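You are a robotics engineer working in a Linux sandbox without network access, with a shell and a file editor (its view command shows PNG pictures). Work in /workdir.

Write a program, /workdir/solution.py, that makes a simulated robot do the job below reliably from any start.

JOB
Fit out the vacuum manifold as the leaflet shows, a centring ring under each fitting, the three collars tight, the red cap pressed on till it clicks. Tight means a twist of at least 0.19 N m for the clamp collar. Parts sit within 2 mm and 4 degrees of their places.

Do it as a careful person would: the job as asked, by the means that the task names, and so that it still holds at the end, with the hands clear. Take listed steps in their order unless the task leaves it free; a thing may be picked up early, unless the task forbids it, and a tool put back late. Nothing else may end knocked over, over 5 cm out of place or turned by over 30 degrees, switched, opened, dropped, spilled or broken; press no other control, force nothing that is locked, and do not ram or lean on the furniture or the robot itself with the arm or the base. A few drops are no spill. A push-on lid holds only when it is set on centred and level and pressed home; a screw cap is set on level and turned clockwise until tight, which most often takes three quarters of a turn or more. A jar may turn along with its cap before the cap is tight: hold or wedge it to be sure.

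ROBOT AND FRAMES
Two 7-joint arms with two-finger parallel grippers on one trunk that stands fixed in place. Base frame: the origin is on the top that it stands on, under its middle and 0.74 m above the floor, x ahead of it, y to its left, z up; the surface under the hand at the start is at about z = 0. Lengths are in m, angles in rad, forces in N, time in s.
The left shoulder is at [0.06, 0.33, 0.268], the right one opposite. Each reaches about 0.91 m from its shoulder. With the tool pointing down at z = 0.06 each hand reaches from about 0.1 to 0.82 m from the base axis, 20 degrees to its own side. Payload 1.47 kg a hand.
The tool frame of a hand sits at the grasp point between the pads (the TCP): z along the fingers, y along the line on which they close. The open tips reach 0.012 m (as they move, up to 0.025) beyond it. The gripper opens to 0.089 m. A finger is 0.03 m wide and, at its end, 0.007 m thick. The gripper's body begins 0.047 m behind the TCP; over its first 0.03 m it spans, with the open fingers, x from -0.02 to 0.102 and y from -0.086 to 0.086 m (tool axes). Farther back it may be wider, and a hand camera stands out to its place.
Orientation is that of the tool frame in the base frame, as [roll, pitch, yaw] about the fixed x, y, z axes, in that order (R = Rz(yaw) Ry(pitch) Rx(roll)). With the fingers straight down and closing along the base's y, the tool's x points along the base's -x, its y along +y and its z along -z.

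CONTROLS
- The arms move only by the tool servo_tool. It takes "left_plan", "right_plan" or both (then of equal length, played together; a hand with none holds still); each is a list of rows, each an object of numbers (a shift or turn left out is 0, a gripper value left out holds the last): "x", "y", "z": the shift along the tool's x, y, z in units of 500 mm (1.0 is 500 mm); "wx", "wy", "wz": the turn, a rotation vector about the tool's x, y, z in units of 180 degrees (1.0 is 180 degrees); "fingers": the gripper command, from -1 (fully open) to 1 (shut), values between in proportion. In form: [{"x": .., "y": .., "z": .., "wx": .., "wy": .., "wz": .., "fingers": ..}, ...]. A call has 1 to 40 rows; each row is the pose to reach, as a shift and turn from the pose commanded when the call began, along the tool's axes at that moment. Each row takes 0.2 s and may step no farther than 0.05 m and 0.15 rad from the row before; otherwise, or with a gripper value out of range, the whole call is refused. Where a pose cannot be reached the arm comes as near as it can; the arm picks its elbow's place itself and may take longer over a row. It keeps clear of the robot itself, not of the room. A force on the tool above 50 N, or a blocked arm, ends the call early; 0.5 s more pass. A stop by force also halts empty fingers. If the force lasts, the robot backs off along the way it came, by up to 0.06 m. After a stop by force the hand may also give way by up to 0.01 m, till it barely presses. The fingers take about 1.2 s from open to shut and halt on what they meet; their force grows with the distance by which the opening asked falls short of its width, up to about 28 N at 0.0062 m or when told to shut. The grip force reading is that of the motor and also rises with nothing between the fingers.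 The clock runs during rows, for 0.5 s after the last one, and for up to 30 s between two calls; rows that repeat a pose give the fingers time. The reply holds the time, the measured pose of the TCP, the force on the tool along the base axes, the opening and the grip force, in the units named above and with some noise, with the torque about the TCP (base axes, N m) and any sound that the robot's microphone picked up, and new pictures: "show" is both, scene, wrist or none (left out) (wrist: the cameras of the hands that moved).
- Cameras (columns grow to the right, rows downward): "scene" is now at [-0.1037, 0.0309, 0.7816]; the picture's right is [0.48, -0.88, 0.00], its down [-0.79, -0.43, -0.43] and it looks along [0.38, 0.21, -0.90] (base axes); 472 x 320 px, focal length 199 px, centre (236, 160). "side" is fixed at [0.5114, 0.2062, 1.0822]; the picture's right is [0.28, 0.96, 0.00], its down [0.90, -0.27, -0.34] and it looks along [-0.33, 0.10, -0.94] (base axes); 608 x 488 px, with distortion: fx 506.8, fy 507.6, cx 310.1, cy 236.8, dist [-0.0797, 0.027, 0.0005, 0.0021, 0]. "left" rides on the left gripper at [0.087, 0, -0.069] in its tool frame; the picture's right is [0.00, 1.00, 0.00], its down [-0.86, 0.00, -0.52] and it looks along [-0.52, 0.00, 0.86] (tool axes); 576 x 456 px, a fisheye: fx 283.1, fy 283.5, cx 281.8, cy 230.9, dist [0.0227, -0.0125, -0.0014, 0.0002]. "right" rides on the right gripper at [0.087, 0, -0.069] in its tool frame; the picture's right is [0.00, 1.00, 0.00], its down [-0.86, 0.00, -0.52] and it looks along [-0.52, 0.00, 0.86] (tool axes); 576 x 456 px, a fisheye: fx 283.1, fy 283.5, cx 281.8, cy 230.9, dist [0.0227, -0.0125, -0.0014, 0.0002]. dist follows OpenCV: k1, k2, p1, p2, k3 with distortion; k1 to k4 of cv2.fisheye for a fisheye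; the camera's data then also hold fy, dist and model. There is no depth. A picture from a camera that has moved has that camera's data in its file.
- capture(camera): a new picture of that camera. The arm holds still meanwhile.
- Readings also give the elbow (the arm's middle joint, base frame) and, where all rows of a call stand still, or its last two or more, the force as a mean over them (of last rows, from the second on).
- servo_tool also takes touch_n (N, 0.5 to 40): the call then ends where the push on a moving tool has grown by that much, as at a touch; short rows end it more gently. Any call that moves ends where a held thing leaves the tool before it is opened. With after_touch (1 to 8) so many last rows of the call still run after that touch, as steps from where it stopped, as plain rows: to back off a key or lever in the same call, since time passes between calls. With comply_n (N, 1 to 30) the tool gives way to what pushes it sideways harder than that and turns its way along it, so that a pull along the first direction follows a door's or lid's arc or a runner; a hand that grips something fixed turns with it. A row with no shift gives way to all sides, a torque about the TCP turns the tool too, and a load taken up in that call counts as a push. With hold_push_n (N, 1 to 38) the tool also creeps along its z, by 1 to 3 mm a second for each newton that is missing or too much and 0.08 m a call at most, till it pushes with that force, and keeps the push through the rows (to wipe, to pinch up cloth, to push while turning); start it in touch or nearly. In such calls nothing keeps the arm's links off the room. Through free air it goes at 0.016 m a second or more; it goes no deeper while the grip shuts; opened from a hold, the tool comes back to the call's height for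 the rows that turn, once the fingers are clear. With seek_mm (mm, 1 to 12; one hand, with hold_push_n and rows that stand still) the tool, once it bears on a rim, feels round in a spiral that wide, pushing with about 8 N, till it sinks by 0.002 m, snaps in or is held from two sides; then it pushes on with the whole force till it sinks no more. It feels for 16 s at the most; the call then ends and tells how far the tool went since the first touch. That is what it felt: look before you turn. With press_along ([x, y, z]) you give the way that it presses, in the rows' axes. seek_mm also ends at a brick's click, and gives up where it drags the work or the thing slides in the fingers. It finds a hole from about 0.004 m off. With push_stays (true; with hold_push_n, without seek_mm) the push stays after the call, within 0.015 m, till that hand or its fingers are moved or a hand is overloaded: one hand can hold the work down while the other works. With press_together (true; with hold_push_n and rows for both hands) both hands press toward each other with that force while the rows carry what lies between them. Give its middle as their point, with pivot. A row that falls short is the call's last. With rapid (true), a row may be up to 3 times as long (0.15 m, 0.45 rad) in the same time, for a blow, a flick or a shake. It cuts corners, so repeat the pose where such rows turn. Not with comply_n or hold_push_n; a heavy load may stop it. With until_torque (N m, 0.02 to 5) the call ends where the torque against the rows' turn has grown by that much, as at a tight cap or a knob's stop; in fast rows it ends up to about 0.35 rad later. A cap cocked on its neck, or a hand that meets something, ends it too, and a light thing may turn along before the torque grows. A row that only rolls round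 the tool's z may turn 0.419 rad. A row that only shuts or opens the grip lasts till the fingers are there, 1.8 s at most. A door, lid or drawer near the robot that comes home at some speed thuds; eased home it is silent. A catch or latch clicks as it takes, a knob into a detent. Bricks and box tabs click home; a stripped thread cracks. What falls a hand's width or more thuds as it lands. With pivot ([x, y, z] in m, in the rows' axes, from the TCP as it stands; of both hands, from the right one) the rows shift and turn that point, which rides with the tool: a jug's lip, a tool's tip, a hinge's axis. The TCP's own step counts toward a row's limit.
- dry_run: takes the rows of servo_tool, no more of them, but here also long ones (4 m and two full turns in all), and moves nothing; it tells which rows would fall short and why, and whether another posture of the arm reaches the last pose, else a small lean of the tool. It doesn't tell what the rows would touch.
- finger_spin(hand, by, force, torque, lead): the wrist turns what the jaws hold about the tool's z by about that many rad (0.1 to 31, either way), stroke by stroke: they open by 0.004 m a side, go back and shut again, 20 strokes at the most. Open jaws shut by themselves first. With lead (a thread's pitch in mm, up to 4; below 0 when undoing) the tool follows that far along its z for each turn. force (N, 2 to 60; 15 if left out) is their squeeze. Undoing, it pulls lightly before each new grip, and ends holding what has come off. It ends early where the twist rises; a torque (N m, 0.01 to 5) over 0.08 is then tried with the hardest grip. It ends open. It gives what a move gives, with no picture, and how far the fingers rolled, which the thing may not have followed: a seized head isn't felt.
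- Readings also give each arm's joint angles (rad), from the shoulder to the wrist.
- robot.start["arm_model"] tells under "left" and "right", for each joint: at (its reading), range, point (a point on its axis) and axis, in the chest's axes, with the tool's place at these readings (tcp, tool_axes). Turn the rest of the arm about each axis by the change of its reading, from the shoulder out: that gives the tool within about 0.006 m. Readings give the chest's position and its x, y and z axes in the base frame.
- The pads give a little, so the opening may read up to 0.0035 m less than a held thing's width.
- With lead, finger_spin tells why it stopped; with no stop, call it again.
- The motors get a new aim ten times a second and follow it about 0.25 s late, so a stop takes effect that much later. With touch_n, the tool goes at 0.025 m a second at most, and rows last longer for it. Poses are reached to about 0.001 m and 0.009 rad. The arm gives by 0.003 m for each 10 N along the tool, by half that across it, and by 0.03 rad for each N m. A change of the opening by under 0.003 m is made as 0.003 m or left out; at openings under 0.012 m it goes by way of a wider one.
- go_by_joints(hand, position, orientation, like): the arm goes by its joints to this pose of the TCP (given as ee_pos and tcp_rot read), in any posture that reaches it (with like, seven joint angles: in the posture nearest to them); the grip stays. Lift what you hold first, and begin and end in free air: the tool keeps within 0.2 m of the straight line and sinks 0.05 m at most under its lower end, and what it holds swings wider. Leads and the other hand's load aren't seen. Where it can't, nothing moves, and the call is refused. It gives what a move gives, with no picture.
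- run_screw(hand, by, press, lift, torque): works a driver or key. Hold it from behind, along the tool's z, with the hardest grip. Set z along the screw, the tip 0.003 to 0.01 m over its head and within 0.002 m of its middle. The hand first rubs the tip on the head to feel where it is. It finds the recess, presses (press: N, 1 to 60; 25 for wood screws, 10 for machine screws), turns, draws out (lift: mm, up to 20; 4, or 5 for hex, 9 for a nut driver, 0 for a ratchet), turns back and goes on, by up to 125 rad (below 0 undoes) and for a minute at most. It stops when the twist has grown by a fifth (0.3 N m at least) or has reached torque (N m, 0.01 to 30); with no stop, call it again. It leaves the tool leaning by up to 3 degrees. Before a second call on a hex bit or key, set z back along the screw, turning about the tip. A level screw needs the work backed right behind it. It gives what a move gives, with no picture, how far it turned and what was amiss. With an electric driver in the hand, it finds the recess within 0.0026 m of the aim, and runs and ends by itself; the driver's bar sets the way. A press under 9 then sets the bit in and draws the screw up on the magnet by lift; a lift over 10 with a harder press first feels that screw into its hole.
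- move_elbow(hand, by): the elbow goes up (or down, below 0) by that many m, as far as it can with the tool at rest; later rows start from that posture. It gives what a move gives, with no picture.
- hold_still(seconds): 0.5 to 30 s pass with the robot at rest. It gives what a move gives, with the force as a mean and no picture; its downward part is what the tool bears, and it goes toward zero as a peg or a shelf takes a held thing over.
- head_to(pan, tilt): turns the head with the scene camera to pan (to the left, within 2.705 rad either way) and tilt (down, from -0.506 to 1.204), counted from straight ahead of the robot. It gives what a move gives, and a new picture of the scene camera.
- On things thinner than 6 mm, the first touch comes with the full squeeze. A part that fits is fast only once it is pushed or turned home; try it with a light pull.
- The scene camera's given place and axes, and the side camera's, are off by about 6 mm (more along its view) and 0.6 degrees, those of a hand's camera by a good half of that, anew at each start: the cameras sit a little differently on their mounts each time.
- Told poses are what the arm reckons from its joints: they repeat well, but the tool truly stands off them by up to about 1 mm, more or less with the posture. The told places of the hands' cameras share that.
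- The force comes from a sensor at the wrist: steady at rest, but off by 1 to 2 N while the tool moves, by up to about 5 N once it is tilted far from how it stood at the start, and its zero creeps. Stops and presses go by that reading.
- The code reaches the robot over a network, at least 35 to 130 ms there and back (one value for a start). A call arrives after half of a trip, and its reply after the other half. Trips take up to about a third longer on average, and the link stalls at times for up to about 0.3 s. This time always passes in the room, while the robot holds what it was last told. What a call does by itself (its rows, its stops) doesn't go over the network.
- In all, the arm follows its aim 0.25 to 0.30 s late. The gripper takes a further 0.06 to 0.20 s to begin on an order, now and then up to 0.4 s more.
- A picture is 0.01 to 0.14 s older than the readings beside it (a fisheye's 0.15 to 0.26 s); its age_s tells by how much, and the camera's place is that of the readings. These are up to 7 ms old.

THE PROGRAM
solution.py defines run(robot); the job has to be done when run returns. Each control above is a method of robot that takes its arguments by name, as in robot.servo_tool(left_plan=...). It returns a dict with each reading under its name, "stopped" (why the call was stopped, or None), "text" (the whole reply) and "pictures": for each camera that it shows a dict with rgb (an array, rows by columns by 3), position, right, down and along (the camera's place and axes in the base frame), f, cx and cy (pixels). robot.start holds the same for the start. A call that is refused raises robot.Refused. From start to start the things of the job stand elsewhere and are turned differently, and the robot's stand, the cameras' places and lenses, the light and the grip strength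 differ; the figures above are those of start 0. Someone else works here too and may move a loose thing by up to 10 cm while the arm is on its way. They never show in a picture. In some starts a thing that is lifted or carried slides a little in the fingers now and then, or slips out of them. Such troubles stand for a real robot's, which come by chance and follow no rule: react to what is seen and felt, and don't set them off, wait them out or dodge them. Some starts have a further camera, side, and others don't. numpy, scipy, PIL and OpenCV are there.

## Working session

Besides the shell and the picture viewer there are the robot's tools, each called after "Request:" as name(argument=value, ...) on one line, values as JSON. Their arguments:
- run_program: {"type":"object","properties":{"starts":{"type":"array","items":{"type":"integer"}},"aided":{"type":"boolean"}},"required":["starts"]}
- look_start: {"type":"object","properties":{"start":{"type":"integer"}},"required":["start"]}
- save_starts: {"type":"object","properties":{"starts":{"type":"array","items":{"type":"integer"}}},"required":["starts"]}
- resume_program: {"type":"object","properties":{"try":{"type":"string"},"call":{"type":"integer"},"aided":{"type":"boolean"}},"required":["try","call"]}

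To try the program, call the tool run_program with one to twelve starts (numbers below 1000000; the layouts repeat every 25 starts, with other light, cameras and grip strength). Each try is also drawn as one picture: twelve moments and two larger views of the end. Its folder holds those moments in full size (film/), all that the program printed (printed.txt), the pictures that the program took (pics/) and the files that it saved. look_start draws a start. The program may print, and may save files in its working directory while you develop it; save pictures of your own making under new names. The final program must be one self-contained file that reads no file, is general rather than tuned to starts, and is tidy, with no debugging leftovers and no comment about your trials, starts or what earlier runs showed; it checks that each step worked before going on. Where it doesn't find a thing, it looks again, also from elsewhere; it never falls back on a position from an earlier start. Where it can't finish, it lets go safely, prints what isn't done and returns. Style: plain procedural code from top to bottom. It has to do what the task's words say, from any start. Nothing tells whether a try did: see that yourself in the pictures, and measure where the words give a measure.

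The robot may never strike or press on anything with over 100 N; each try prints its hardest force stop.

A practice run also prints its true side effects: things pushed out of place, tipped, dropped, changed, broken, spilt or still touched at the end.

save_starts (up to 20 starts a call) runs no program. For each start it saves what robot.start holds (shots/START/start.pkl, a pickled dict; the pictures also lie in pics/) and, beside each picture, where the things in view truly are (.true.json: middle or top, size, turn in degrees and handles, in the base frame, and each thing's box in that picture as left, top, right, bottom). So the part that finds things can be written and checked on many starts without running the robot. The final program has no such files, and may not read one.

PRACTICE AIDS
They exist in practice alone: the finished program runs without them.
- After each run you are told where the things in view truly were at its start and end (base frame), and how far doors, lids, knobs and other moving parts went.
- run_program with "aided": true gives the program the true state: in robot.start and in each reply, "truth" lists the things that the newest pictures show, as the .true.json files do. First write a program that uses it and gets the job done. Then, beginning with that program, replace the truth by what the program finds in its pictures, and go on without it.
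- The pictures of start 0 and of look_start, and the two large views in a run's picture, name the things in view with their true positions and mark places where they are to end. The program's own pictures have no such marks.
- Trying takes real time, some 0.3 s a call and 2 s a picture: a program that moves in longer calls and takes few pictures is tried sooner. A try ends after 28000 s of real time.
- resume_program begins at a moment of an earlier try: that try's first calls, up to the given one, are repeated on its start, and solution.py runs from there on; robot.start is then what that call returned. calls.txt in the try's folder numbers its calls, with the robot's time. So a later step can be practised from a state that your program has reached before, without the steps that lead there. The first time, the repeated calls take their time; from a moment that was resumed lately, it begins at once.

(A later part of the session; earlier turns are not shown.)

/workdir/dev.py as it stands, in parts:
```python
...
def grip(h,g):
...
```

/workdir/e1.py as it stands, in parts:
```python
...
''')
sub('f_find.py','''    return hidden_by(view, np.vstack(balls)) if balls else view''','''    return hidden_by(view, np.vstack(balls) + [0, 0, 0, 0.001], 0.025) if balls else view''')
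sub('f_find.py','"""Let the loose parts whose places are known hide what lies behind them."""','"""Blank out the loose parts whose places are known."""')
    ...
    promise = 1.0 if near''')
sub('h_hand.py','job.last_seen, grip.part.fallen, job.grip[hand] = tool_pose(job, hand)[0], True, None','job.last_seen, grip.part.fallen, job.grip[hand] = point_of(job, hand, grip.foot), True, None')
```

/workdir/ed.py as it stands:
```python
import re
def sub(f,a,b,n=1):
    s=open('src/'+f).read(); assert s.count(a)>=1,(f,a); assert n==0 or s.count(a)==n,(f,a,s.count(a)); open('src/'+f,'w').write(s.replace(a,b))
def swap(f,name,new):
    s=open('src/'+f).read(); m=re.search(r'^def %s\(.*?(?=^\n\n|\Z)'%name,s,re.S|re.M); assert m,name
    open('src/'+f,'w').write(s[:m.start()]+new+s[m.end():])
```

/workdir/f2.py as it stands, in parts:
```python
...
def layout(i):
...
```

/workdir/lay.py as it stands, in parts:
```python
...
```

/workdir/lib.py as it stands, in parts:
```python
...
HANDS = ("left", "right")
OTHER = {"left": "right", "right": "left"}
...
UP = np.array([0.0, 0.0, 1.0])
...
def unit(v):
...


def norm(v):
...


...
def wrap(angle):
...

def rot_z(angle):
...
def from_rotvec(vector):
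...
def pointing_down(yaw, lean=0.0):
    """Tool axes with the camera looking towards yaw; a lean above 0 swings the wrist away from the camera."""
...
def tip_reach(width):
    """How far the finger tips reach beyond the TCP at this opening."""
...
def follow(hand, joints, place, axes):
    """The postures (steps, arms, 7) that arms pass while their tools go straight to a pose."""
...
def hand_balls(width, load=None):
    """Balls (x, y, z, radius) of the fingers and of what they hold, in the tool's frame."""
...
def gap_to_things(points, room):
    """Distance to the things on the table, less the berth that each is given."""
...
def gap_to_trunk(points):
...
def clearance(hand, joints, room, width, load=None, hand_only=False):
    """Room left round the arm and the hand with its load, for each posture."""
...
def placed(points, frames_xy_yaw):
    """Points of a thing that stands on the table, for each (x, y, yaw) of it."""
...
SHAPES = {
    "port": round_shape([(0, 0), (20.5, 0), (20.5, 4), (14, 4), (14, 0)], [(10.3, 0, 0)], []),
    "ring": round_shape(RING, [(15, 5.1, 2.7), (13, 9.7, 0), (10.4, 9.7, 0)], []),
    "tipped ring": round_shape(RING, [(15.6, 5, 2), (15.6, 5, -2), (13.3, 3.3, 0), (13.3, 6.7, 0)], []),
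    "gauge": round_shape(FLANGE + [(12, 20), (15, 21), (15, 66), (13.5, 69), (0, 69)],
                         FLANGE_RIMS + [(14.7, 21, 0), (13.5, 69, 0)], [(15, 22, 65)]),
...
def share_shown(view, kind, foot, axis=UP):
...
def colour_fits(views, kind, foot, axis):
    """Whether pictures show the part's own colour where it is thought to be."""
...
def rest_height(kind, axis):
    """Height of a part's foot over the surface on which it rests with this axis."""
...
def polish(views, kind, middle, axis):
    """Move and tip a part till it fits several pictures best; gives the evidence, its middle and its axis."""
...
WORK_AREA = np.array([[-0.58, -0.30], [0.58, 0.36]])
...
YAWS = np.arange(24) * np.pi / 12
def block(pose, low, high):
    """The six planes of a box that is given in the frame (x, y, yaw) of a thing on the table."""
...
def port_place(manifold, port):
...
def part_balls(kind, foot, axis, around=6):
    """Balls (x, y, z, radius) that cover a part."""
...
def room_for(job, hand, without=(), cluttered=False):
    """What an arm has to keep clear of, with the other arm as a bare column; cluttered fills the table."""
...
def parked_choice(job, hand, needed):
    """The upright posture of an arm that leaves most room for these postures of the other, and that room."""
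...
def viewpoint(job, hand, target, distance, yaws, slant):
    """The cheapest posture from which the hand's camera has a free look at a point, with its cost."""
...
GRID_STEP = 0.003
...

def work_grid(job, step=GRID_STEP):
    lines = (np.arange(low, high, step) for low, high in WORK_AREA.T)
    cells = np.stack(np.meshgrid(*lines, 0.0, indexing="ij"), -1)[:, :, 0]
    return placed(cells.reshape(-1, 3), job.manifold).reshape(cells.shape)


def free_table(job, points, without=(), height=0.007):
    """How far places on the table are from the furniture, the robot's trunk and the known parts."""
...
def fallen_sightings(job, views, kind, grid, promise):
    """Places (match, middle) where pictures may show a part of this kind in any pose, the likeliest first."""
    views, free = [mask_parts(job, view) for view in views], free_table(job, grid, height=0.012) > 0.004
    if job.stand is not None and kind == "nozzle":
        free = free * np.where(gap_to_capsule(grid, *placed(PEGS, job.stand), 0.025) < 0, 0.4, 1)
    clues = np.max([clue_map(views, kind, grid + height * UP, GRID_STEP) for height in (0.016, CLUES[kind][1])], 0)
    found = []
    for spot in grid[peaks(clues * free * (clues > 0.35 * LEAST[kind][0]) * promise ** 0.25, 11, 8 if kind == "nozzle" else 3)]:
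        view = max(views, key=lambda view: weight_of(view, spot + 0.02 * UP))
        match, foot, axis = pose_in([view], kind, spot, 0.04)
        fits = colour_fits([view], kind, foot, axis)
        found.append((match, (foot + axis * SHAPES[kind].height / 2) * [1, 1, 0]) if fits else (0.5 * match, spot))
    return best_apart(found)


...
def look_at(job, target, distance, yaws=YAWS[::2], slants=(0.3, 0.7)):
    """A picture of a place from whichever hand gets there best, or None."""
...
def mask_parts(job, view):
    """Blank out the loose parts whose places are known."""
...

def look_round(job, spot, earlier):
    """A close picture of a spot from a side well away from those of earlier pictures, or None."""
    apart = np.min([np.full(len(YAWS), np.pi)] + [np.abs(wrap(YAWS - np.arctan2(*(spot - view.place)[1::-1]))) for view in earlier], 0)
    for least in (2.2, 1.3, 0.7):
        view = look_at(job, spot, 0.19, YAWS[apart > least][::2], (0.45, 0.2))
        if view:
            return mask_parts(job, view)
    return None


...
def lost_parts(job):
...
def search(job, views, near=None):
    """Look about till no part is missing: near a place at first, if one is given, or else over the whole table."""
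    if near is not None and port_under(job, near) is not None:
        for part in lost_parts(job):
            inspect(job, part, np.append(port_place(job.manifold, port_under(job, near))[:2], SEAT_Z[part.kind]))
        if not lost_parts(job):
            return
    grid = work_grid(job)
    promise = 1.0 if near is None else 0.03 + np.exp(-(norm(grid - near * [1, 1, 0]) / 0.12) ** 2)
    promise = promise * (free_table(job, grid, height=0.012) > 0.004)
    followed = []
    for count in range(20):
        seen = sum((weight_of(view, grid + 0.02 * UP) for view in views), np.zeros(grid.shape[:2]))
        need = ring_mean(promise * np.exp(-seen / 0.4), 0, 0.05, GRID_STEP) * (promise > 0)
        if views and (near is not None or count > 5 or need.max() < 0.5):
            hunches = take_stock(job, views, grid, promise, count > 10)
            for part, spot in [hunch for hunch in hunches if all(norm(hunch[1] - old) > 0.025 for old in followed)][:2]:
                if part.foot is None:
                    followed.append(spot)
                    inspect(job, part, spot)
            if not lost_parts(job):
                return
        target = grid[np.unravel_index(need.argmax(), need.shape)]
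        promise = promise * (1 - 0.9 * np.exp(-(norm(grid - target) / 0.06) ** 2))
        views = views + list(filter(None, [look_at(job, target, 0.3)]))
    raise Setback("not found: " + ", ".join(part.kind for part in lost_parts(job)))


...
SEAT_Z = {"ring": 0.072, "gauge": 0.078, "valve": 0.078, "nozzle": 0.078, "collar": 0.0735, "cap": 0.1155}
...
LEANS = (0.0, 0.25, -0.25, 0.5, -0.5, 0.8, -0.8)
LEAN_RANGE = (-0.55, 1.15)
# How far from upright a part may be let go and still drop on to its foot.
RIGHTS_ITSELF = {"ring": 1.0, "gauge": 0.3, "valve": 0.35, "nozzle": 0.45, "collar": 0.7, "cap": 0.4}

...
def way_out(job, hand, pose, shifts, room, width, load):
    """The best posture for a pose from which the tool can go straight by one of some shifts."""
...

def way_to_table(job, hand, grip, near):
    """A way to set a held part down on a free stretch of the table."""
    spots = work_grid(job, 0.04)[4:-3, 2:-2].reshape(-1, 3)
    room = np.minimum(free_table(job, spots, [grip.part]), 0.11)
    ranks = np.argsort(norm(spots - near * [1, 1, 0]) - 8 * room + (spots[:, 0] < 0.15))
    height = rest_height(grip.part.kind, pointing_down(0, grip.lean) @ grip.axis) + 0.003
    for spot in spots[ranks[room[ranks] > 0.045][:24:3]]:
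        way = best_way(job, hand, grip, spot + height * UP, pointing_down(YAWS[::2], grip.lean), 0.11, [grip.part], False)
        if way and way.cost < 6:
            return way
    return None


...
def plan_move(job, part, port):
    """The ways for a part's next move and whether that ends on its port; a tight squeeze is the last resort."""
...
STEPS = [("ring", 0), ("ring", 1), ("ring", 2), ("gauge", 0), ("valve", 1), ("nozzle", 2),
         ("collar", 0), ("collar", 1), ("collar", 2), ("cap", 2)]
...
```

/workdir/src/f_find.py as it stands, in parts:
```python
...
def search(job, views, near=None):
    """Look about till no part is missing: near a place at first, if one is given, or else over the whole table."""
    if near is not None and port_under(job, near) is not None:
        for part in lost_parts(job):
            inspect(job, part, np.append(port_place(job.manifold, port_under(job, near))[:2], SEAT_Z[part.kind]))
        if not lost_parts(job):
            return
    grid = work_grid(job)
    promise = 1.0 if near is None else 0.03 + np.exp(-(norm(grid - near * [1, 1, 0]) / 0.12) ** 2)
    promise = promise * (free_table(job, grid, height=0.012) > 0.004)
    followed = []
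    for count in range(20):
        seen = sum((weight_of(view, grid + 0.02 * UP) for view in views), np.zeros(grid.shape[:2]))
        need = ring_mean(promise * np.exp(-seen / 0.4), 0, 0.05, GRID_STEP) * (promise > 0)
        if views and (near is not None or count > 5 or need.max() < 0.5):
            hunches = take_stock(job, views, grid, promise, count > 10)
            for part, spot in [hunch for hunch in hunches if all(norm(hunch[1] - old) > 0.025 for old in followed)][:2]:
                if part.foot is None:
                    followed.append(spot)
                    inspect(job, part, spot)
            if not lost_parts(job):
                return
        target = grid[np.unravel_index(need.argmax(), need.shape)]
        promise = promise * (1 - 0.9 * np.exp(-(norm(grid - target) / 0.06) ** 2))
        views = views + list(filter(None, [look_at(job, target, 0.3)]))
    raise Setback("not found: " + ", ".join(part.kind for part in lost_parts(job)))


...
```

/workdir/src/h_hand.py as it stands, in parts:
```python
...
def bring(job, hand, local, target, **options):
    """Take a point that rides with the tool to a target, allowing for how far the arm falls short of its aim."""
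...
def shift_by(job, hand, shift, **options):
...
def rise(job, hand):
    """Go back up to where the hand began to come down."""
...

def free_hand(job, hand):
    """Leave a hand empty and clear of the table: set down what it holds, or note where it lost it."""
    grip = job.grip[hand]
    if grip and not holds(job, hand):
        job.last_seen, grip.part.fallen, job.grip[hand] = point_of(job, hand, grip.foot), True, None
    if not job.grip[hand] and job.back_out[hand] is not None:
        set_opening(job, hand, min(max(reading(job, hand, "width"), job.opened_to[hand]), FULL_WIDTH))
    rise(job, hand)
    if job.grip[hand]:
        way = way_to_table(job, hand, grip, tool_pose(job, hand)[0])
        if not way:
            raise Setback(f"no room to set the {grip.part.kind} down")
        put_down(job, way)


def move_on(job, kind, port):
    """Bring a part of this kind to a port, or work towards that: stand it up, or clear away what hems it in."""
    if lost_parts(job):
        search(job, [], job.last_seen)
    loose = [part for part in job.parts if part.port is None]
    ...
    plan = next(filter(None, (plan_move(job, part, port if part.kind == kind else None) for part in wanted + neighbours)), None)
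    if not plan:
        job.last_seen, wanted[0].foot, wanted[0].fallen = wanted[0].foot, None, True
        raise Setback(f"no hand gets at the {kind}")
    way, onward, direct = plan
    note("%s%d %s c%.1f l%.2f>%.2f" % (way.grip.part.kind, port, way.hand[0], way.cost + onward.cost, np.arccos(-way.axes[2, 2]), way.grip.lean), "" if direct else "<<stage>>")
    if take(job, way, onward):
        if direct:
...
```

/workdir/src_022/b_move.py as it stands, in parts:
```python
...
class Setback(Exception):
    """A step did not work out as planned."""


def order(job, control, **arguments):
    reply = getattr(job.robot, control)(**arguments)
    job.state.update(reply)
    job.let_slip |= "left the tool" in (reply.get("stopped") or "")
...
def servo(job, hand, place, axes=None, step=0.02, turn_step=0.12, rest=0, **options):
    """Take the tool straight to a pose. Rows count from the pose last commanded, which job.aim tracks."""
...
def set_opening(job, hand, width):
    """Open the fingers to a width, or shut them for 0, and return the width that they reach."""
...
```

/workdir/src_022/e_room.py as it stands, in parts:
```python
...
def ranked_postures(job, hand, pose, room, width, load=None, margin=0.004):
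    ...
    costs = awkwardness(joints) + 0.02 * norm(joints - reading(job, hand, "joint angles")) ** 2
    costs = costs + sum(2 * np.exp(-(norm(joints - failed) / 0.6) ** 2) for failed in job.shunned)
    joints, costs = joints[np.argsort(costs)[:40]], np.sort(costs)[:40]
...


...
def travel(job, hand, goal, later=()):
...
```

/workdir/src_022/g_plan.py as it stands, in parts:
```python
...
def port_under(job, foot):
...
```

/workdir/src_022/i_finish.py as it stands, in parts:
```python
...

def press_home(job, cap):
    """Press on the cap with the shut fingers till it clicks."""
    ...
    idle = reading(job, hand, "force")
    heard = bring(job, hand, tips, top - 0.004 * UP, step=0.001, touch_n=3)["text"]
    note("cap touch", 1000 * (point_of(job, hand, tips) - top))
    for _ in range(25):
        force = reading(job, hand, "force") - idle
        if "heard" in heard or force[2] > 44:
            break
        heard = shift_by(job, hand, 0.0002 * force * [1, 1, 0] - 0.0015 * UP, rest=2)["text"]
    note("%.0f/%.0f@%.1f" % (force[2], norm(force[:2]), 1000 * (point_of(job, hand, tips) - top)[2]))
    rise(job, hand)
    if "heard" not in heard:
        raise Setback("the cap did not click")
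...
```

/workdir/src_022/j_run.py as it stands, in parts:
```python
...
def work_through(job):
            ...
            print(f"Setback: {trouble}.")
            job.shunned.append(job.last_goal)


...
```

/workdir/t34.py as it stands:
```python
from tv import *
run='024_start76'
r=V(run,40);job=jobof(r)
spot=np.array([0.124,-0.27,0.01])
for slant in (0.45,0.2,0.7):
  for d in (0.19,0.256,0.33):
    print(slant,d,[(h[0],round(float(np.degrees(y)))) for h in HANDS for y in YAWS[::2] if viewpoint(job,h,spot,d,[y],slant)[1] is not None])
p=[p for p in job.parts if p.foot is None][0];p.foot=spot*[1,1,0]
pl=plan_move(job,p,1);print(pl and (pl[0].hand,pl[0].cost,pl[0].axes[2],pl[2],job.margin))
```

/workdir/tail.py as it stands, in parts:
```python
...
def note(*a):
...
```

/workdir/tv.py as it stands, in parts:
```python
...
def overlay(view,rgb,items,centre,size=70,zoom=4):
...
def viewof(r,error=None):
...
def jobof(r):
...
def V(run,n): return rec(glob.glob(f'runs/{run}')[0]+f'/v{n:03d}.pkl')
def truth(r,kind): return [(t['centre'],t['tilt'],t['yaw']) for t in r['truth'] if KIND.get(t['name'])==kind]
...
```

```bash
cd /workdir && cat > e2.py <<'E'
from ed import *
# ranking of hunches
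sub('f_find.py','''        fits = colour_fits([view], kind, foot, axis)
        found.append((match, (foot + axis * SHAPES[kind].height / 2) * [1, 1, 0]) if fits else (0.5 * match, spot))''',
'''        match *= min(1.0, share_shown(view, kind, foot, axis) / 0.6)
        fits = colour_fits([view], kind, foot, axis)
        found.append((match, (foot + axis * SHAPES[kind].height / 2) * [1, 1, 0]) if fits else (0.75 * match, spot))''')
# more viewpoints
swap('f_find.py','look_round','''def look_round(job, spot, earlier):
    """A close picture of a spot from a side well away from those of earlier pictures, or None."""
    apart = np.min([np.full(len(YAWS), np.pi)] + [np.abs(wrap(YAWS - np.arctan2(*(spot - view.place)[1::-1]))) for view in earlier], 0)
    for (distance, slants), least in itertools.product(((0.19, (0.45, 0.2)), (0.24, (0.7, 0.45))), (2.2, 1.3, 0.7)):
        view = look_at(job, spot, distance, YAWS[apart > least][::2], slants)
        if view:
            return mask_parts(job, view)
    return None
''')
swap('f_find.py','work_grid','''def work_grid(job, step=GRID_STEP, wider=0.0):
    lines = (np.arange(low, high, step) for low, high in (WORK_AREA + [[-wider, 0], [wider, wider]]).T)
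    cells = np.stack(np.meshgrid(*lines, 0.0, indexing="ij"), -1)[:, :, 0]
    return placed(cells.reshape(-1, 3), job.manifold).reshape(cells.shape)
''')
sub('f_find.py','''    grid = work_grid(job)
    promise = 1.0 if near''','''    grid = work_grid(job, wider=0.0 if near is None else 0.08)
    promise = 1.0 if near''')
# release height with the fingers clear of the table
sub('g_plan.py','''    height = rest_height(grip.part.kind, pointing_down(0, grip.lean) @ grip.axis) + 0.003
''','''    axes = pointing_down(0, grip.lean)
    height = max(rest_height(grip.part.kind, axes @ grip.axis), axes[2] @ grip.foot + finger_depth(axes, grip.width)) + 0.003
''')
sub('g_plan.py','''def way_to_table(''','''def finger_depth(axes, width):
    """How far the fingers reach down under the TCP."""
    balls = hand_balls(width)
    return (balls[:, 3] - balls[:, :3] @ axes[2]).max()


def way_to_table(''')
s=open('src/g_plan.py').read()
s+='''

def plan_push(job, part):
    """A way for the shut fingers to come down behind a part and push it out of a corner, by way.push."""
    balls, tips, options = part_balls(part.kind, part.foot, part.axis, around=12), tip_reach(0) * UP, []
    middle = balls[:, :3].mean(0) * [1, 1, 0]
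    leans = [np.eye(3)] + [from_rotvec(lean * rot_z(yaw)[:, 0]) for lean in (0.3, 0.6) for yaw in YAWS[::3]]
    for yaw in YAWS:
        ahead = rot_z(yaw)[:, 0]
        gaps = free_table(job, middle + np.linspace(0, PUSH_LENGTH, 9)[:, None] * ahead, [part], 0.012)
        if gaps.min() > min(gaps[0], SHAPES[part.kind].radius + 0.005) - 0.002:
            for lean, quarter in itertools.product(leans, range(4)):
                axes = lean @ pointing_down(yaw + quarter * np.pi / 2)
                behind = ((middle - balls[:, :3]) @ ahead).max() + (0.022 if quarter % 2 else 0.03)
                place = (middle - behind * ahead - axes @ tips) * [1, 1, 0] + (finger_depth(axes, 0) + 0.003) * UP
                options.append((norm(axes[2, :2]) - 0.5 * (quarter % 2) - 30 * min(gaps[-1], 0.1), len(options), place, axes, ahead))
    for (_, _, place, axes, ahead), hand in itertools.product(sorted(options), HANDS):
        way = way_out(job, hand, (place, axes), [axes[:, 2] * 0.1 / axes[2, 2], 0.1 * UP], room_for(job, hand), 0.0, None)
        if way:
            way.place, way.push = place, (PUSH_LENGTH + 0.008) * ahead
            passed, reached = follow(hand, way.near, place + way.push, axes)
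            if (reached[0] and clearance(hand, passed[:, 0], room_for(job, hand, [part]), 0.0).min() > job.margin
                    and parked_choice(job, OTHER[hand], [way.near, way.above, passed[-1, 0]])[1] > 0.003):
                return way
    return None
'''
s=s.replace('LEAN_RANGE = (-0.55, 1.15)\n','LEAN_RANGE = (-0.55, 1.15)\nPUSH_LENGTH = 0.08\n')
open('src/g_plan.py','w').write(s)
E
python3 e2.py && python3 build.py && cat > mc.py <<'E'
from f2 import *
import lib
lib.note=lambda *a:None
def trial(seed):
    rng=np.random.default_rng(seed);i=rng.choice([k for k in range(25) if k!=17]);job=layout(i)
    step=rng.integers(10)
    for kind,port in STEPS[:step+1]:
        part=sorted([p for p in job.parts if p.kind==kind and p.port is None],key=lambda part: norm((part.foot - port_place(job.manifold, port))[:2]))[0]
        if (kind,port)!=STEPS[step]: part.port=port;part.foot=np.append(port_place(job.manifold,port)[:2],SEAT_Z[kind])
    a,b=part.foot*[1,1,0],port_place(job.manifold,port)*[1,1,0];part.foot=None
    room=room_for(job,'left');room['solids']=room['solids'][:2]+[block(job.manifold, [-0.153, -0.055, -1], [0.153, 0.035, 0.006])]+room['solids'][3:]
    while True:
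        tilt=rng.choice({'ring':[0],'gauge':[0,1.65,1.65],'valve':[0,1.7,1.7],'nozzle':[0,1.85,1.85],'collar':[0,np.pi/2,np.pi],'cap':[0,np.pi/2,np.pi/2,np.pi]}[kind])
        axis=rot_z(rng.uniform(0,7))@[np.sin(tilt),0,np.cos(tilt)] if tilt not in (0,np.pi) else np.cos(tilt)*UP
        spot=a+rng.uniform(0,0.9)*(b-a)+rng.normal(size=3)*[0.06,0.06,0]
        foot=spot-axis*[1,1,0]*SHAPES[kind].height/2+rest_height(kind,axis)*UP
        B=part_balls(kind,foot,axis,12)
        if min(gap_to_things(B[:,:3],room).min(),gap_to_trunk(B[:,:3]).min())>0.006 and spot[0]>-0.1: break
    t0=time.time()
    views=[[y for y in YAWS[::2] if any(viewpoint(job,h,spot+0.01*UP,d*s,[y],sl)[1] is not None for h in HANDS for s in (1,1.35) for sl in sls)] for d,sls in ((0.19,(0.45,)),)]
    if len(views[0])<3: views+=[[y for y in YAWS[::2] if any(viewpoint(job,h,spot+0.01*UP,0.24*s,[y],sl)[1] is not None for h in HANDS for s in (1,1.35) for sl in (0.7,0.45))]]
    part.foot,part.axis=foot,axis
    t0=time.time();pl=plan_move(job,part,port);t1=time.time()
    what='direct' if pl and pl[2] else 'none' if not pl else 'right' if (pointing_down(0,pl[0].grip.lean)@pl[0].grip.axis)[2]>min(axis[2]+0.5,0.9) else 'move'
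    if not pl:
        w=plan_push(job,part);what+='+push' if w else '+FAIL'
    return (seed,int(i),kind,round(float(tilt),1),spot[:2].round(3).tolist(),round(float(free_table(job,spot,[part],0.012)),3),[len(v) for v in views],what,round(t1-t0),round(time.time()-t1))
if __name__=='__main__':
    from collections import Counter
    seeds=range(int(sys.argv[1]),int(sys.argv[2])) if len(sys.argv)==3 else map(int,sys.argv[2:])
    with Pool(2) as P: o=P.map(trial,list(seeds),1)
    print(Counter(x[7] for x in o))
    for x in o:
        if x[7][:4]=='none' or x[6][-1]<3: print(*x)
E
export OMP_NUM_THREADS=1 OPENBLAS_NUM_THREADS=1; cat >> t34.py <<'E'
t=time.time();w=plan_push(job,p);print(time.time()-t,w and (w.hand,w.cost,w.axes[2],w.push))
E
python3 t34.py | tail -2; time timeout 520 python3 mc.py 0 120
```

```text
None
0.886101245880127 ('left', np.float64(1.2501864750248484), array([ 0.    ,  0.2955, -0.9553]), array([-0.0622,  0.0622,  0.    ]))
Counter({'right': 62, 'direct': 53, 'none+push': 3, 'move': 2})
19 14 valve 1.7 [0.208, 0.284] 0.025 [10] none+push 2 0
42 2 collar 1.6 [0.125, 0.051] 0.019 [11] none+push 3 2
98 8 cap 1.6 [0.268, 0.123] 0.013 [12] none+push 1 3
real	1m9.050s
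user	2m15.554s
sys	0m0.785s
```

```bash
cd /workdir && cat > e3.py <<'E'
from ed import *
sub('g_plan.py','''                options.append((norm(axes[2, :2]) - 0.5 * (quarter % 2) - 30 * min(gaps[-1], 0.1), len(options), place, axes, ahead))''',
'''                cost = norm(axes[2, :2]) - 0.5 * (quarter % 2) + abs(np.cross(ahead, part.axis)[2]) - 30 * min(gaps[-1], 0.1)
                options.append((cost, len(options), place, axes, ahead))''')
sub('h_hand.py','''def free_hand(job, hand):''','''def push_out(job, part, way):
    """Push a part out of a corner with the shut fingers; it will be looked for anew."""
    hand = way.hand
    set_opening(job, hand, 0)
    travel(job, hand, way.above, [way.near])
    job.last_seen, part.foot, part.fallen = part.foot + way.push, None, True
    job.back_out[hand] = job.aim[hand][0]
    if not bring(job, hand, np.zeros(3), way.place, step=0.005, touch_n=5)["stopped"]:
        behind = job.aim[hand][0]
        shift_by(job, hand, way.push, step=0.003, touch_n=6)
        servo(job, hand, behind, step=0.008)
    rise(job, hand)


def free_hand(job, hand):''')
sub('h_hand.py','''    if not plan:
        job.last_seen, wanted[0].foot''','''    if not plan:
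        way = port_under(job, wanted[0].foot) is None and plan_push(job, wanted[0])
        note("<<push>>", bool(way))
        if way:
            return push_out(job, wanted[0], way)
        job.last_seen, wanted[0].foot''')
sub('h_hand.py','stand it up, or clear away what hems it in."""','stand it up, or get room round it."""')
sub('b_move.py','''    """A step did not work out as planned."""
''','''    """A step did not work out as planned."""


class Missing(Setback):
    """A part was looked for in vain."""
''')
sub('f_find.py','raise Setback("not found: "','raise Missing("not found: "')
sub('j_run.py','''            job.shunned.append(job.last_goal)''','''            job.shunned.append(job.last_goal)
            rounds[kind, port] += 2 * isinstance(trouble, Missing)''')
sub('j_run.py','> 14:','> 16:')
sub('e_room.py','sum(2 * np.exp','sum(3 * np.exp')
E
python3 e3.py; python3 - <<'E'
import glob,re,numpy as np
tw=[];st=[];cap=[]
for f in glob.glob('/workdir/runs/02[34]*/log.txt'):
    for l in open(f).read().splitlines():
        if l.startswith('turn'):
            m=re.findall(r'stop ([\d.]+); ((?:-?[\d.]+; )+)',l)
            if m: tw.append(max(map(float,m[-1][1].strip('; ').split('; '))));st.append((len(m),float(m[-1][0])))
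        if l.startswith('cap touch'): cap.append(re.sub(r' +',' ',l)[9:].strip()[-38:])
print(len(tw),np.percentile(tw,[0,5,50,95,100]),np.percentile([s[1] for s in st],[0,5,50,95,100]),np.bincount([s[0] for s in st]))
print(cap)
E
grep -l "crack" runs/02*/log.txt
```

```text
45 [0.27 0.27 0.28 0.3  0.3 ] [18.5 18.5 18.5 18.7 18.8] [ 0 45]
["ervo_tool ['heard: snap']>> 13/4@-1.9;", "ervo_tool ['heard: snap']>> 21/5@-1.6;", "ervo_tool ['heard: snap']>> 18/3@-1.3;", "ervo_tool ['heard: snap']>> 23/3@-1.5;", "ervo_tool ['heard: snap']>> 18/3@-1.4;", "ervo_tool ['heard: snap']>> 22/2@-1.1;", "ervo_tool ['heard: snap']>> 24/2@-2.0;", "ervo_tool ['heard: snap']>> 18/3@-1.6;", "ervo_tool ['heard: snap']>> 17/2@-1.3;", "ervo_tool ['heard: snap']>> 22/5@-1.4;", "ervo_tool ['heard: snap']>> 14/4@-1.1;", "ervo_tool ['heard: snap']>> 26/3@-1.3;", "ervo_tool ['heard: snap']>> 21/3@-1.7;", "ervo_tool ['heard: snap']>> 14/2@-1.5;"]
```

```bash
cd /workdir && python3 - <<'E'
from ed import *
sub('i_finish.py','''    heard = bring(job, hand, tips, top - 0.004 * UP, step=0.001, touch_n=3)["text"]
''','''    reply = bring(job, hand, tips, top - 0.004 * UP, step=0.001, touch_n=3)
''')
sub('i_finish.py','''        if "heard" in heard or force[2] > 44:
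            break
        heard = shift_by(job, hand, 0.0002 * force * [1, 1, 0] - 0.0015 * UP, rest=2)["text"]
''','''        if clicked(reply) or force[2] > 44:
            break
        reply = shift_by(job, hand, 0.0002 * force * [1, 1, 0] - 0.0015 * UP, rest=2)
''')
sub('i_finish.py','''    if "heard" not in heard:''','''    if not clicked(reply):''')
sub('i_finish.py','''def press_home(''','''def clicked(reply):
    return any("heard" in line and ("snap" in line or "click" in line) for line in reply["text"].splitlines())


def press_home(''')
E
cat > x5.py <<'E'


# dev only: force one push per dropped kind
_move_on = move_on
_pushed = set()
def move_on(job, kind, port):
    if kind in _spoilt and kind not in _pushed and kind in ("ring", "valve", "collar", "cap"):
        _pushed.add(kind)
        lost = lost_parts(job)
        if lost:
            search(job, [], job.last_seen)
            way = plan_push(job, lost[0])
            note("<<push>>", bool(way), way and (1000 * lost[0].foot, 1000 * way.push, way.axes[2]))
            if way:
                return push_out(job, lost[0], way)
    return _move_on(job, kind, port)
E
cat hook.py x4.py x5.py > tail.py; python3 build.py tail.py
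```

```text
(no output)
```

Request:
run_program(starts=[101,121,107,113,119], aided=true)

```text
start 101: the program ran to its end; ended at 2244 s after 1178 calls; force stops 0; side effects: none; picture: runs/025_start101/film.png
truly, at the start (base frame, m): centring ring middle [0.105, -0.06, 0.021], turned -11.0 degrees; gauge head middle [0.038, -0.112, 0.035], turned 68.0 degrees; centring ring middle [0.174, -0.073, 0.021], turned -11.0 degrees; vent valve middle [0.38, -0.178, 0.028], turned -41.0 degrees; centring ring middle [0.243, -0.086, 0.021], turned -11.0 degrees; hose nozzle middle [0.091, 0.072, 0.027], turned 55.0 degrees; clamp collar middle [0.533, -0.366, 0.011], turned -134.0 degrees; clamp collar middle [0.414, -0.319, 0.011], turned 156.0 degrees; clamp collar middle [0.289, -0.428, 0.011], turned -149.0 degrees; dust cap middle [0.456, -0.545, 0.012], turned 48.0 degrees; leaflet middle [0.527, -0.029, 0.133], turned -57.0 degrees; ring stand middle [0.174, -0.073, 0.011], turned -11.0 degrees
truly, at the end (base frame, m): centring ring middle [0.249, -0.246, 0.076], turned -25.0 degrees; gauge head middle [0.186, -0.182, 0.113], turned 50.0 degrees; centring ring middle [0.313, -0.309, 0.076], turned -91.0 degrees; vent valve middle [0.249, -0.246, 0.106], turned 165.0 degrees; centring ring middle [0.186, -0.182, 0.076], turned -23.0 degrees; hose nozzle middle [0.313, -0.308, 0.105], turned 30.0 degrees; clamp collar middle [0.313, -0.309, 0.078], turned -90.0 degrees; clamp collar middle [0.186, -0.182, 0.078], turned 116.0 degrees; clamp collar middle [0.25, -0.245, 0.078], turned -18.0 degrees; dust cap middle [0.313, -0.308, 0.126], turned -66.0 degrees
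Setback: dropped on purpose.
Setback: dropped on purpose.
Setback: dropped on purpose.
Setback: dropped on purpose.
Setback: dropped on purpose.
Setback: not found: collar.
Setback: dropped on purpose.
The manifold is fitted out.

start 121: the program ran to its end; ended at 1734 s after 956 calls; force stops 0; side effects: none; picture: runs/025_start121/film.png
truly, at the start (base frame, m): centring ring middle [0.256, 0.554, 0.021], turned -93.0 degrees; gauge head middle [0.118, 0.441, 0.035], turned -29.0 degrees; centring ring middle [0.252, 0.484, 0.021], turned -93.0 degrees; vent valve middle [0.011, 0.442, 0.028], turned -5.0 degrees; centring ring middle [0.248, 0.414, 0.021], turned -93.0 degrees; hose nozzle middle [0.455, 0.486, 0.027], turned -138.0 degrees; clamp collar middle [0.364, 0.062, 0.011], turned -35.0 degrees; clamp collar middle [0.417, -0.126, 0.011], turned -13.0 degrees; clamp collar middle [0.14, -0.092, 0.011], turned -133.0 degrees; dust cap middle [0.301, 0.136, 0.012], turned -112.0 degrees; leaflet middle [0.614, 0.197, 0.133], turned -104.0 degrees; ring stand middle [0.252, 0.484, 0.011], turned -93.0 degrees
truly, at the end (base frame, m): centring ring middle [0.253, 0.11, 0.076], turned 178.0 degrees; gauge head middle [0.254, 0.29, 0.113], turned 92.0 degrees; centring ring middle [0.253, 0.2, 0.076], turned -168.0 degrees; vent valve middle [0.253, 0.2, 0.106], turned -135.0 degrees; centring ring middle [0.253, 0.29, 0.076], turned -117.0 degrees; hose nozzle middle [0.253, 0.109, 0.105], turned -151.0 degrees; clamp collar middle [0.253, 0.29, 0.078], turned 130.0 degrees; clamp collar middle [0.253, 0.11, 0.078], turned 15.0 degrees; clamp collar middle [0.253, 0.2, 0.078], turned -33.0 degrees; dust cap middle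 [0.253, 0.109, 0.126], turned -143.0 degrees
Setback: dropped on purpose.
Setback: dropped on purpose.
Setback: dropped on purpose.
Setback: dropped on purpose.
Setback: dropped on purpose.
Setback: dropped on purpose.
The manifold is fitted out.

start 107: the program ran to its end; ended at 2213 s after 1176 calls; force stops 1, the hardest at 50 N; side effects: none; picture: runs/025_start107/film.png
truly, at the start (base frame, m): centring ring middle [0.129, -0.045, 0.021], turned -40.0 degrees; gauge head middle [0.102, -0.125, 0.035], turned 48.0 degrees; centring ring middle [0.183, -0.09, 0.021], turned -40.0 degrees; vent valve middle [-0.12, -0.068, 0.028], turned 74.0 degrees; centring ring middle [0.237, -0.134, 0.021], turned -40.0 degrees; hose nozzle middle [0.212, 0.022, 0.027], turned -107.0 degrees; clamp collar middle [0.242, -0.473, 0.011], turned -109.0 degrees; clamp collar middle [0.448, -0.294, 0.011], turned -62.0 degrees; clamp collar middle [0.513, -0.373, 0.011], turned -94.0 degrees; dust cap middle [0.449, -0.495, 0.012], turned -148.0 degrees; leaflet middle [0.56, -0.025, 0.133], turned -50.0 degrees; ring stand middle [0.183, -0.089, 0.011], turned -40.0 degrees
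truly, at the end (base frame, m): 
Setback: dropped on purpose.
Setback: dropped on purpose.
Setback: dropped on purpose.
Setback: dropped on purpose.
Setback: dropped on purpose.
Setback: dropped on purpose.
Giving up: too many tries with the cap.
Not done: cap on PUMP.

start 113: the program ran to its end; ended at 1609 s after 815 calls; force stops 0; side effects: gm vent on the floor; picture: runs/025_start113/film.png
truly, at the start (base frame, m): centring ring middle [0.465, 0.5, 0.021], turned -136.0 degrees; gauge head middle [0.584, 0.54, 0.035], turned -153.0 degrees; centring ring middle [0.414, 0.452, 0.021], turned -136.0 degrees; vent valve middle [0.231, 0.419, 0.028], turned 153.0 degrees; centring ring middle [0.364, 0.403, 0.021], turned -136.0 degrees; hose nozzle middle [0.455, 0.356, 0.027], turned 82.0 degrees; clamp collar middle [0.151, -0.089, 0.011], turned -61.0 degrees; clamp collar middle [-0.089, 0.106, 0.011], turned -78.0 degrees; clamp collar middle [0.18, 0.065, 0.011], turned -171.0 degrees; dust cap middle [0.233, 0.154, 0.012], turned 37.0 degrees; leaflet middle [0.597, 0.045, 0.133], turned -144.0 degrees; ring stand middle [0.414, 0.452, 0.011], turned -136.0 degrees
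truly, at the end (base frame, m): centring ring middle [0.25, 0.245, 0.076], turned 146.0 degrees; gauge head middle [0.313, 0.31, 0.113], turned 60.0 degrees; centring ring middle [0.313, 0.31, 0.076], turned 179.0 degrees; vent valve middle [-0.018, 0.747, -0.712], turned 54.0 degrees; centring ring middle [0.186, 0.182, 0.076], turned 136.0 degrees; hose nozzle middle [0.455, 0.356, 0.027], turned 82.0 degrees; clamp collar middle [0.151, -0.089, 0.011], turned -61.0 degrees; clamp collar middle [-0.089, 0.106, 0.011], turned -78.0 degrees; clamp collar middle [0.18, 0.065, 0.011], turned -171.0 degrees; dust cap middle [0.233, 0.154, 0.012], turned 37.0 degrees
Setback: dropped on purpose.
Setback: dropped on purpose.
Setback: dropped on purpose.
Setback: not found: valve.
Setback: not found: valve.
Setback: not found: valve.
Setback: not found: valve.
Setback: not found: valve.
Giving up: too many tries with the valve.
Not done: valve on VENT, nozzle on PUMP, collar on GAUGE, collar on VENT, collar on PUMP, cap on PUMP.

start 119: the program ran to its end; ended at 1942 s after 1006 calls; force stops 0; side effects: none; picture: runs/025_start119/film.png
truly, at the start (base frame, m): centring ring middle [0.483, 0.395, 0.021], turned -100.0 degrees; gauge head middle [0.341, 0.181, 0.035], turned 27.0 degrees; centring ring middle [0.471, 0.326, 0.021], turned -100.0 degrees; vent valve middle [0.601, 0.466, 0.028], turned -79.0 degrees; centring ring middle [0.459, 0.257, 0.021], turned -100.0 degrees; hose nozzle middle [0.34, 0.51, 0.027], turned -61.0 degrees; clamp collar middle [0.094, -0.024, 0.011], turned -131.0 degrees; clamp collar middle [0.038, 0.206, 0.011], turned 133.0 degrees; clamp collar middle [0.393, 0.115, 0.011], turned -75.0 degrees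; dust cap middle [0.029, 0.077, 0.012], turned 66.0 degrees; leaflet middle [0.509, -0.139, 0.133], turned -139.0 degrees; ring stand middle [0.471, 0.326, 0.011], turned -100.0 degrees
truly, at the end (base frame, m): centring ring middle [0.186, 0.111, 0.076], turned -174.0 degrees; gauge head middle [0.314, 0.239, 0.113], turned -140.0 degrees; centring ring middle [0.314, 0.238, 0.076], turned -126.0 degrees; vent valve middle [0.25, 0.174, 0.106], turned 105.0 degrees; centring ring middle [0.25, 0.174, 0.076], turned 169.0 degrees; hose nozzle middle [0.186, 0.111, 0.105], turned -73.0 degrees; clamp collar middle [0.25, 0.175, 0.078], turned -105.0 degrees; clamp collar middle [0.313, 0.238, 0.078], turned -19.0 degrees; clamp collar middle [0.186, 0.111, 0.078], turned -65.0 degrees; dust cap middle [0.186, 0.111, 0.126], turned 100.0 degrees
Setback: dropped on purpose.
Setback: dropped on purpose.
Setback: dropped on purpose.
Setback: dropped on purpose.
Setback: dropped on purpose.
Setback: dropped on purpose.
The manifold is fitted out.
```

```bash
cd /workdir; sq() { sed 's/<<refused[^>]*>>;//g; s/  */ /g; s/\(v[0-9]* \)\(v[0-9]* \)*\(v[0-9]* \)/\1..\3/g'; }; grep -h -o "<<push>>.\{0,260\}" runs/025_*/log.txt | sq | sed 's/array//g' | cut -c1-200 | head -14; echo; grep -A5 "^cap2" runs/025_start107/log.txt | head -8 | sq | cut -c1-300; grep -n -o "^.\{0,60\}.*force on the tool.\{0,60\}" runs/025_start107/log.txt | sq | cut -c1-400;  echo; grep -A3 "^valve" runs/025_start113/log.txt | head -4 | sq | cut -c1-330
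```

```text
<<push>> True (([187.8, 28.4, 0. ]), ([88., 0., 0.]), ([ 0., 0., -1.])); v33 ..v35 inspect 0.75/2 [267.1 30.3 -0.4] [ 0. 0. 10.]; v36 witness 0.74; 0.75 0.1; 
<<push>> True (([ 394.8, -200.3, 21.9]), ([-62.2, 62.2, 0. ]), ([ 0.2, -0.2, -1. ])); v67 ..v69 inspect 0.46/2 [ 339.7 -140.3 18.4] [ 7. -7.1 -1.3]; v70 witness 0.31; 0.42 -2.1; 
<<push>> True (([ 365. , -234.9, 26.7]), ([ 0., 88., 0.]), ([-0.4, -0.4, -0.8])); v100 ..v102 inspect 0.18/2 [ 324.1 -276.3 46.8] [6.2 7.8 0.1]; v103 ..v105 inspect 0.03/2 [ -42. -211.2 50.9] [ 1.7 9.
<<push>> True (([ 382.3, -559.6, 23. ]), ([85. , 22.8, 0. ]), ([ 0., 0., -1.])); v161 ..v163 inspect 0.70/2 [ 466. -539.4 22.4] [ -0. -0. -10.]; v164 witness 0.70; 0.70 -0.6; 
<<push>> True (([344.7, -72.6, 0. ]), ([ 22.8, -85. , 0. ]), ([ 0., 0., -1.])); v32 ..v34 inspect 0.35/2 [ 203.3 -153.6 8.3] [-6.4 -5.6 5.2]; v35 ..v36 inspect 0.78/2 [ 367.5 -148.8 0.3] [ 0. 0. 10.];
<<push>> True (([204.2, 130.6, 22. ]), ([-76.2, 44. , 0. ]), ([ 0.3, -0.1, -1. ])); v69 ..v71 inspect 0.40/2 [131.8 167.8 19.2] [ 8.6 -4.8 -1.5]; v72 witness 0.48; 0.43 -1.9; 
<<push>> True (([ 477.3, -200.5, 26.7]), ([-76.2, 44. , 0. ]), ([ 0., 0., -1.])); v98 ..v100 inspect 0.53/2 [ 385. -160.5 26.1] [ 9.3 -3.7 -0.2]; v101 witness 0.43; 0.50 -0.4; 
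<<push>> True (([ 486.5, -401.8, 23. ]), ([85. , 22.8, 0. ]), ([ 0., 0., -1.])); v125 ..v127 inspect 0.69/2 [ 569.7 -380.8 21.9] [ -0. -0. -10.]; v128 witness 0.70; 0.70 -1.1; 
<<push>> True (([205.8, 615.2, 0. ]), ([88., 0., 0.]), ([ 0., 0., -1.])); v33 ..v35 inspect 0.75/2 [285.3 613.4 -0. ] [ 0. 0. 10.]; v36 witness 0.77; 0.76 -0.5; 
<<push>> True (([140.1, 503.1, 21.8]), ([-44. , 76.2, 0. ]), ([-0.1, -0.3, -1. ])); <<call 347 servo_tool ['heard: thud']>> v67 ..v83 
<<push>> True (([523.3, 303.5, 0. ]), ([ -0., -88., 0.]), ([ 0. , 0.3, -1. ])); v34 ..v36 inspect 0.75/2 [523. 283. -0.2] [ 0. 0. 10.]; v37 witness 0.77; 0.76 -0.2; 
<<push>> True (([566.6, 409.2, 21.8]), ([-62.2, 62.2, 0. ]), ([ 0., 0., -1.])); v68 ..v70 inspect 0.50/2 [509.4 462.9 19.5] [-7.1 6.9 -1.5]; v71 witness 0.42; 0.47 -1.4; 
<<push>> True (([475.5, -2.9, 22. ]), ([-76.2, -44. , 0. ]), ([-0.5, -0.3, -0.8])); v98 ..v100 inspect 0.06/2 [199.3 465.7 -55.7] [-2.3 9.3 3. ]; v101 ..v102 inspect 0.11/2 [204.1 368.8 -12.3] [-7. 7.
<<push>> True (([300.5, -13. , 10.6]), ([-85. , -22.8, 0. ]), ([ 0., 0., -1.])); v136 ..v138 inspect 0.61/2 [220.3 -35.3 10.5] [9.7 2.5 0.4]; v139 witness 0.56; 0.59 1.0; 

cap2 r c0.8 l0.00>0.00 ; v119 hover 0.68 [-0.1 -0.1 0. ]; v120 near 0.66/0.66; <<call 856 servo_tool ['heard: thud']>> 
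SET: dropped on purpose; v121 ..v123 inspect 0.69/2 [ 486.5 -401.8 22.4] [ -0. -0. -10.]; v124 witness 0.70; 0.70 -0.6; <<push>> True (array([ 486.5, -401.8, 23. ]), array([85. , 22.8, 0. ]), array([ 0., 0., -1.])); v125 ..v127 inspect 0.69/2 [ 569.7 -380.8 21.9] [ -0. -0. -10.]; v128 witness 0.70; 
cap2 r c2.7 l0.45>1.12 <<stage>>; v129 hover 0.61 [-1.1 -2. 0. ]; v130 near 0.60/0.60; v131 ..v133 inspect 0.55/2 [ 564.9 -336.1 11. ] [ -0. -10. -0.8]; v134 witness 0.63; 0.58 -1.8; 
cap2 r c1.8 l0.45>1.15 <<stage>>; v135 hover 0.62 [-0.1 -3.2 0. ]; v136 near 0.49/0.49; 
cap2 r c0.7 l0.00>0.00 ; v137 hover 0.64 [ 0.9 1.1 23. ]; 
cap2 r c2.6 l0.45>1.12 <<stage>>; v138 hover 0.64 [-1.1 -1.6 0. ]; v139 near 0.60/0.60; v140 ..v142 inspect 0.54/2 [ 566.2 -337.9 11.3] [-0.2 -9.9 -1.1]; v143 witness 0.63; 0.58 -1.6; 
cap2 r c1.8 l0.45>1.15 <<stage>>; v144 hover 0.62 [ 0.1 -2.9 0. ]; v145 near 0.51/0.51; 
cap2 r c0.7 l0.00>0.00 ; v146 hover 0.64 [ 0.9 1.1 23. ]; 

valve1 r c0.3 l0.25>0.25 ; v61 hover 0.47 [0.8 0. 0. ]; v62 near 0.38/0.38; <<call 324 servo_tool ['heard: thud']>> 
SET: dropped on purpose; v63 ..v65 inspect 0.44/2 [139.6 503.1 21. ] [-4.3 8.9 -1.6]; v66 witness 0.44; 0.45 -1.3; <<push>> True (array([140.1, 503.1, 21.8]), array([-44. , 76.2, 0. ]), array([-0.1, -0.3, -1. ])); <<call 347 servo_tool ['heard: thud']>> v67 ..v83 
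SET: not found: valve; v84 ..v99 
SET: not found: valve; v100 ..v117 
```

```bash
cd /workdir && sq() { sed 's/<<refused[^>]*>>;//g; s/  */ /g; s/\(v[0-9]* \)\(v[0-9]* \)*\(v[0-9]* \)/\1..\3/g'; }; grep "stopped" runs/025_start107/log.txt | sq | cut -c1-400; grep -v "^[0-9]* [0-9.]* s [a-z_]*$" runs/025_start107/calls.txt | head -5; grep -n "<<call" runs/025_start107/log.txt | grep -v "dropped" | grep -o "<<call[^>]*>>" | sort | uniq | cut -c1-90 | head -20; python3 - <<'E'
from tv import *
rs=[V('025_start107',n) for n in (132,133,134,135,136)]
job=jobof(rs[3]);f,a=[(f,a) for k,f,a,p in rs[3]['parts'] if k=='cap'][0];mid=f+a*0.0115
print(f,a,truth(rs[2],'cap'))
ims=[]
for r in rs:
    v=viewof(r);print([round(float(polish([v],'cap',mid,s*a)[0]),1) for s in (1,-1)],round(float(unit(v.place-mid)@a),2))
    ims.append(np.vstack([overlay(v,r['picture']['rgb'],it,mid,size=32,zoom=4) for it in ([],[('cap',f,a)])]))
cv2.imwrite('v/a.png',np.hstack(ims))
E
```

```text
<<call 257 servo_tool ['heard: thud']>>
<<call 856 servo_tool ['heard: thud']>>
[ 0.5649 -0.3366  0.0123] [-0.0038 -0.9964 -0.0843] [([0.565, -0.347, 0.01], 88, -1.0)]
[72.1, 73.6] -0.08
[69.4, 56.5] -0.35
[58.5, 70.7] 0.31
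[58.0, 60.0] 0.69
[82.2, 102.5] 0.9
```

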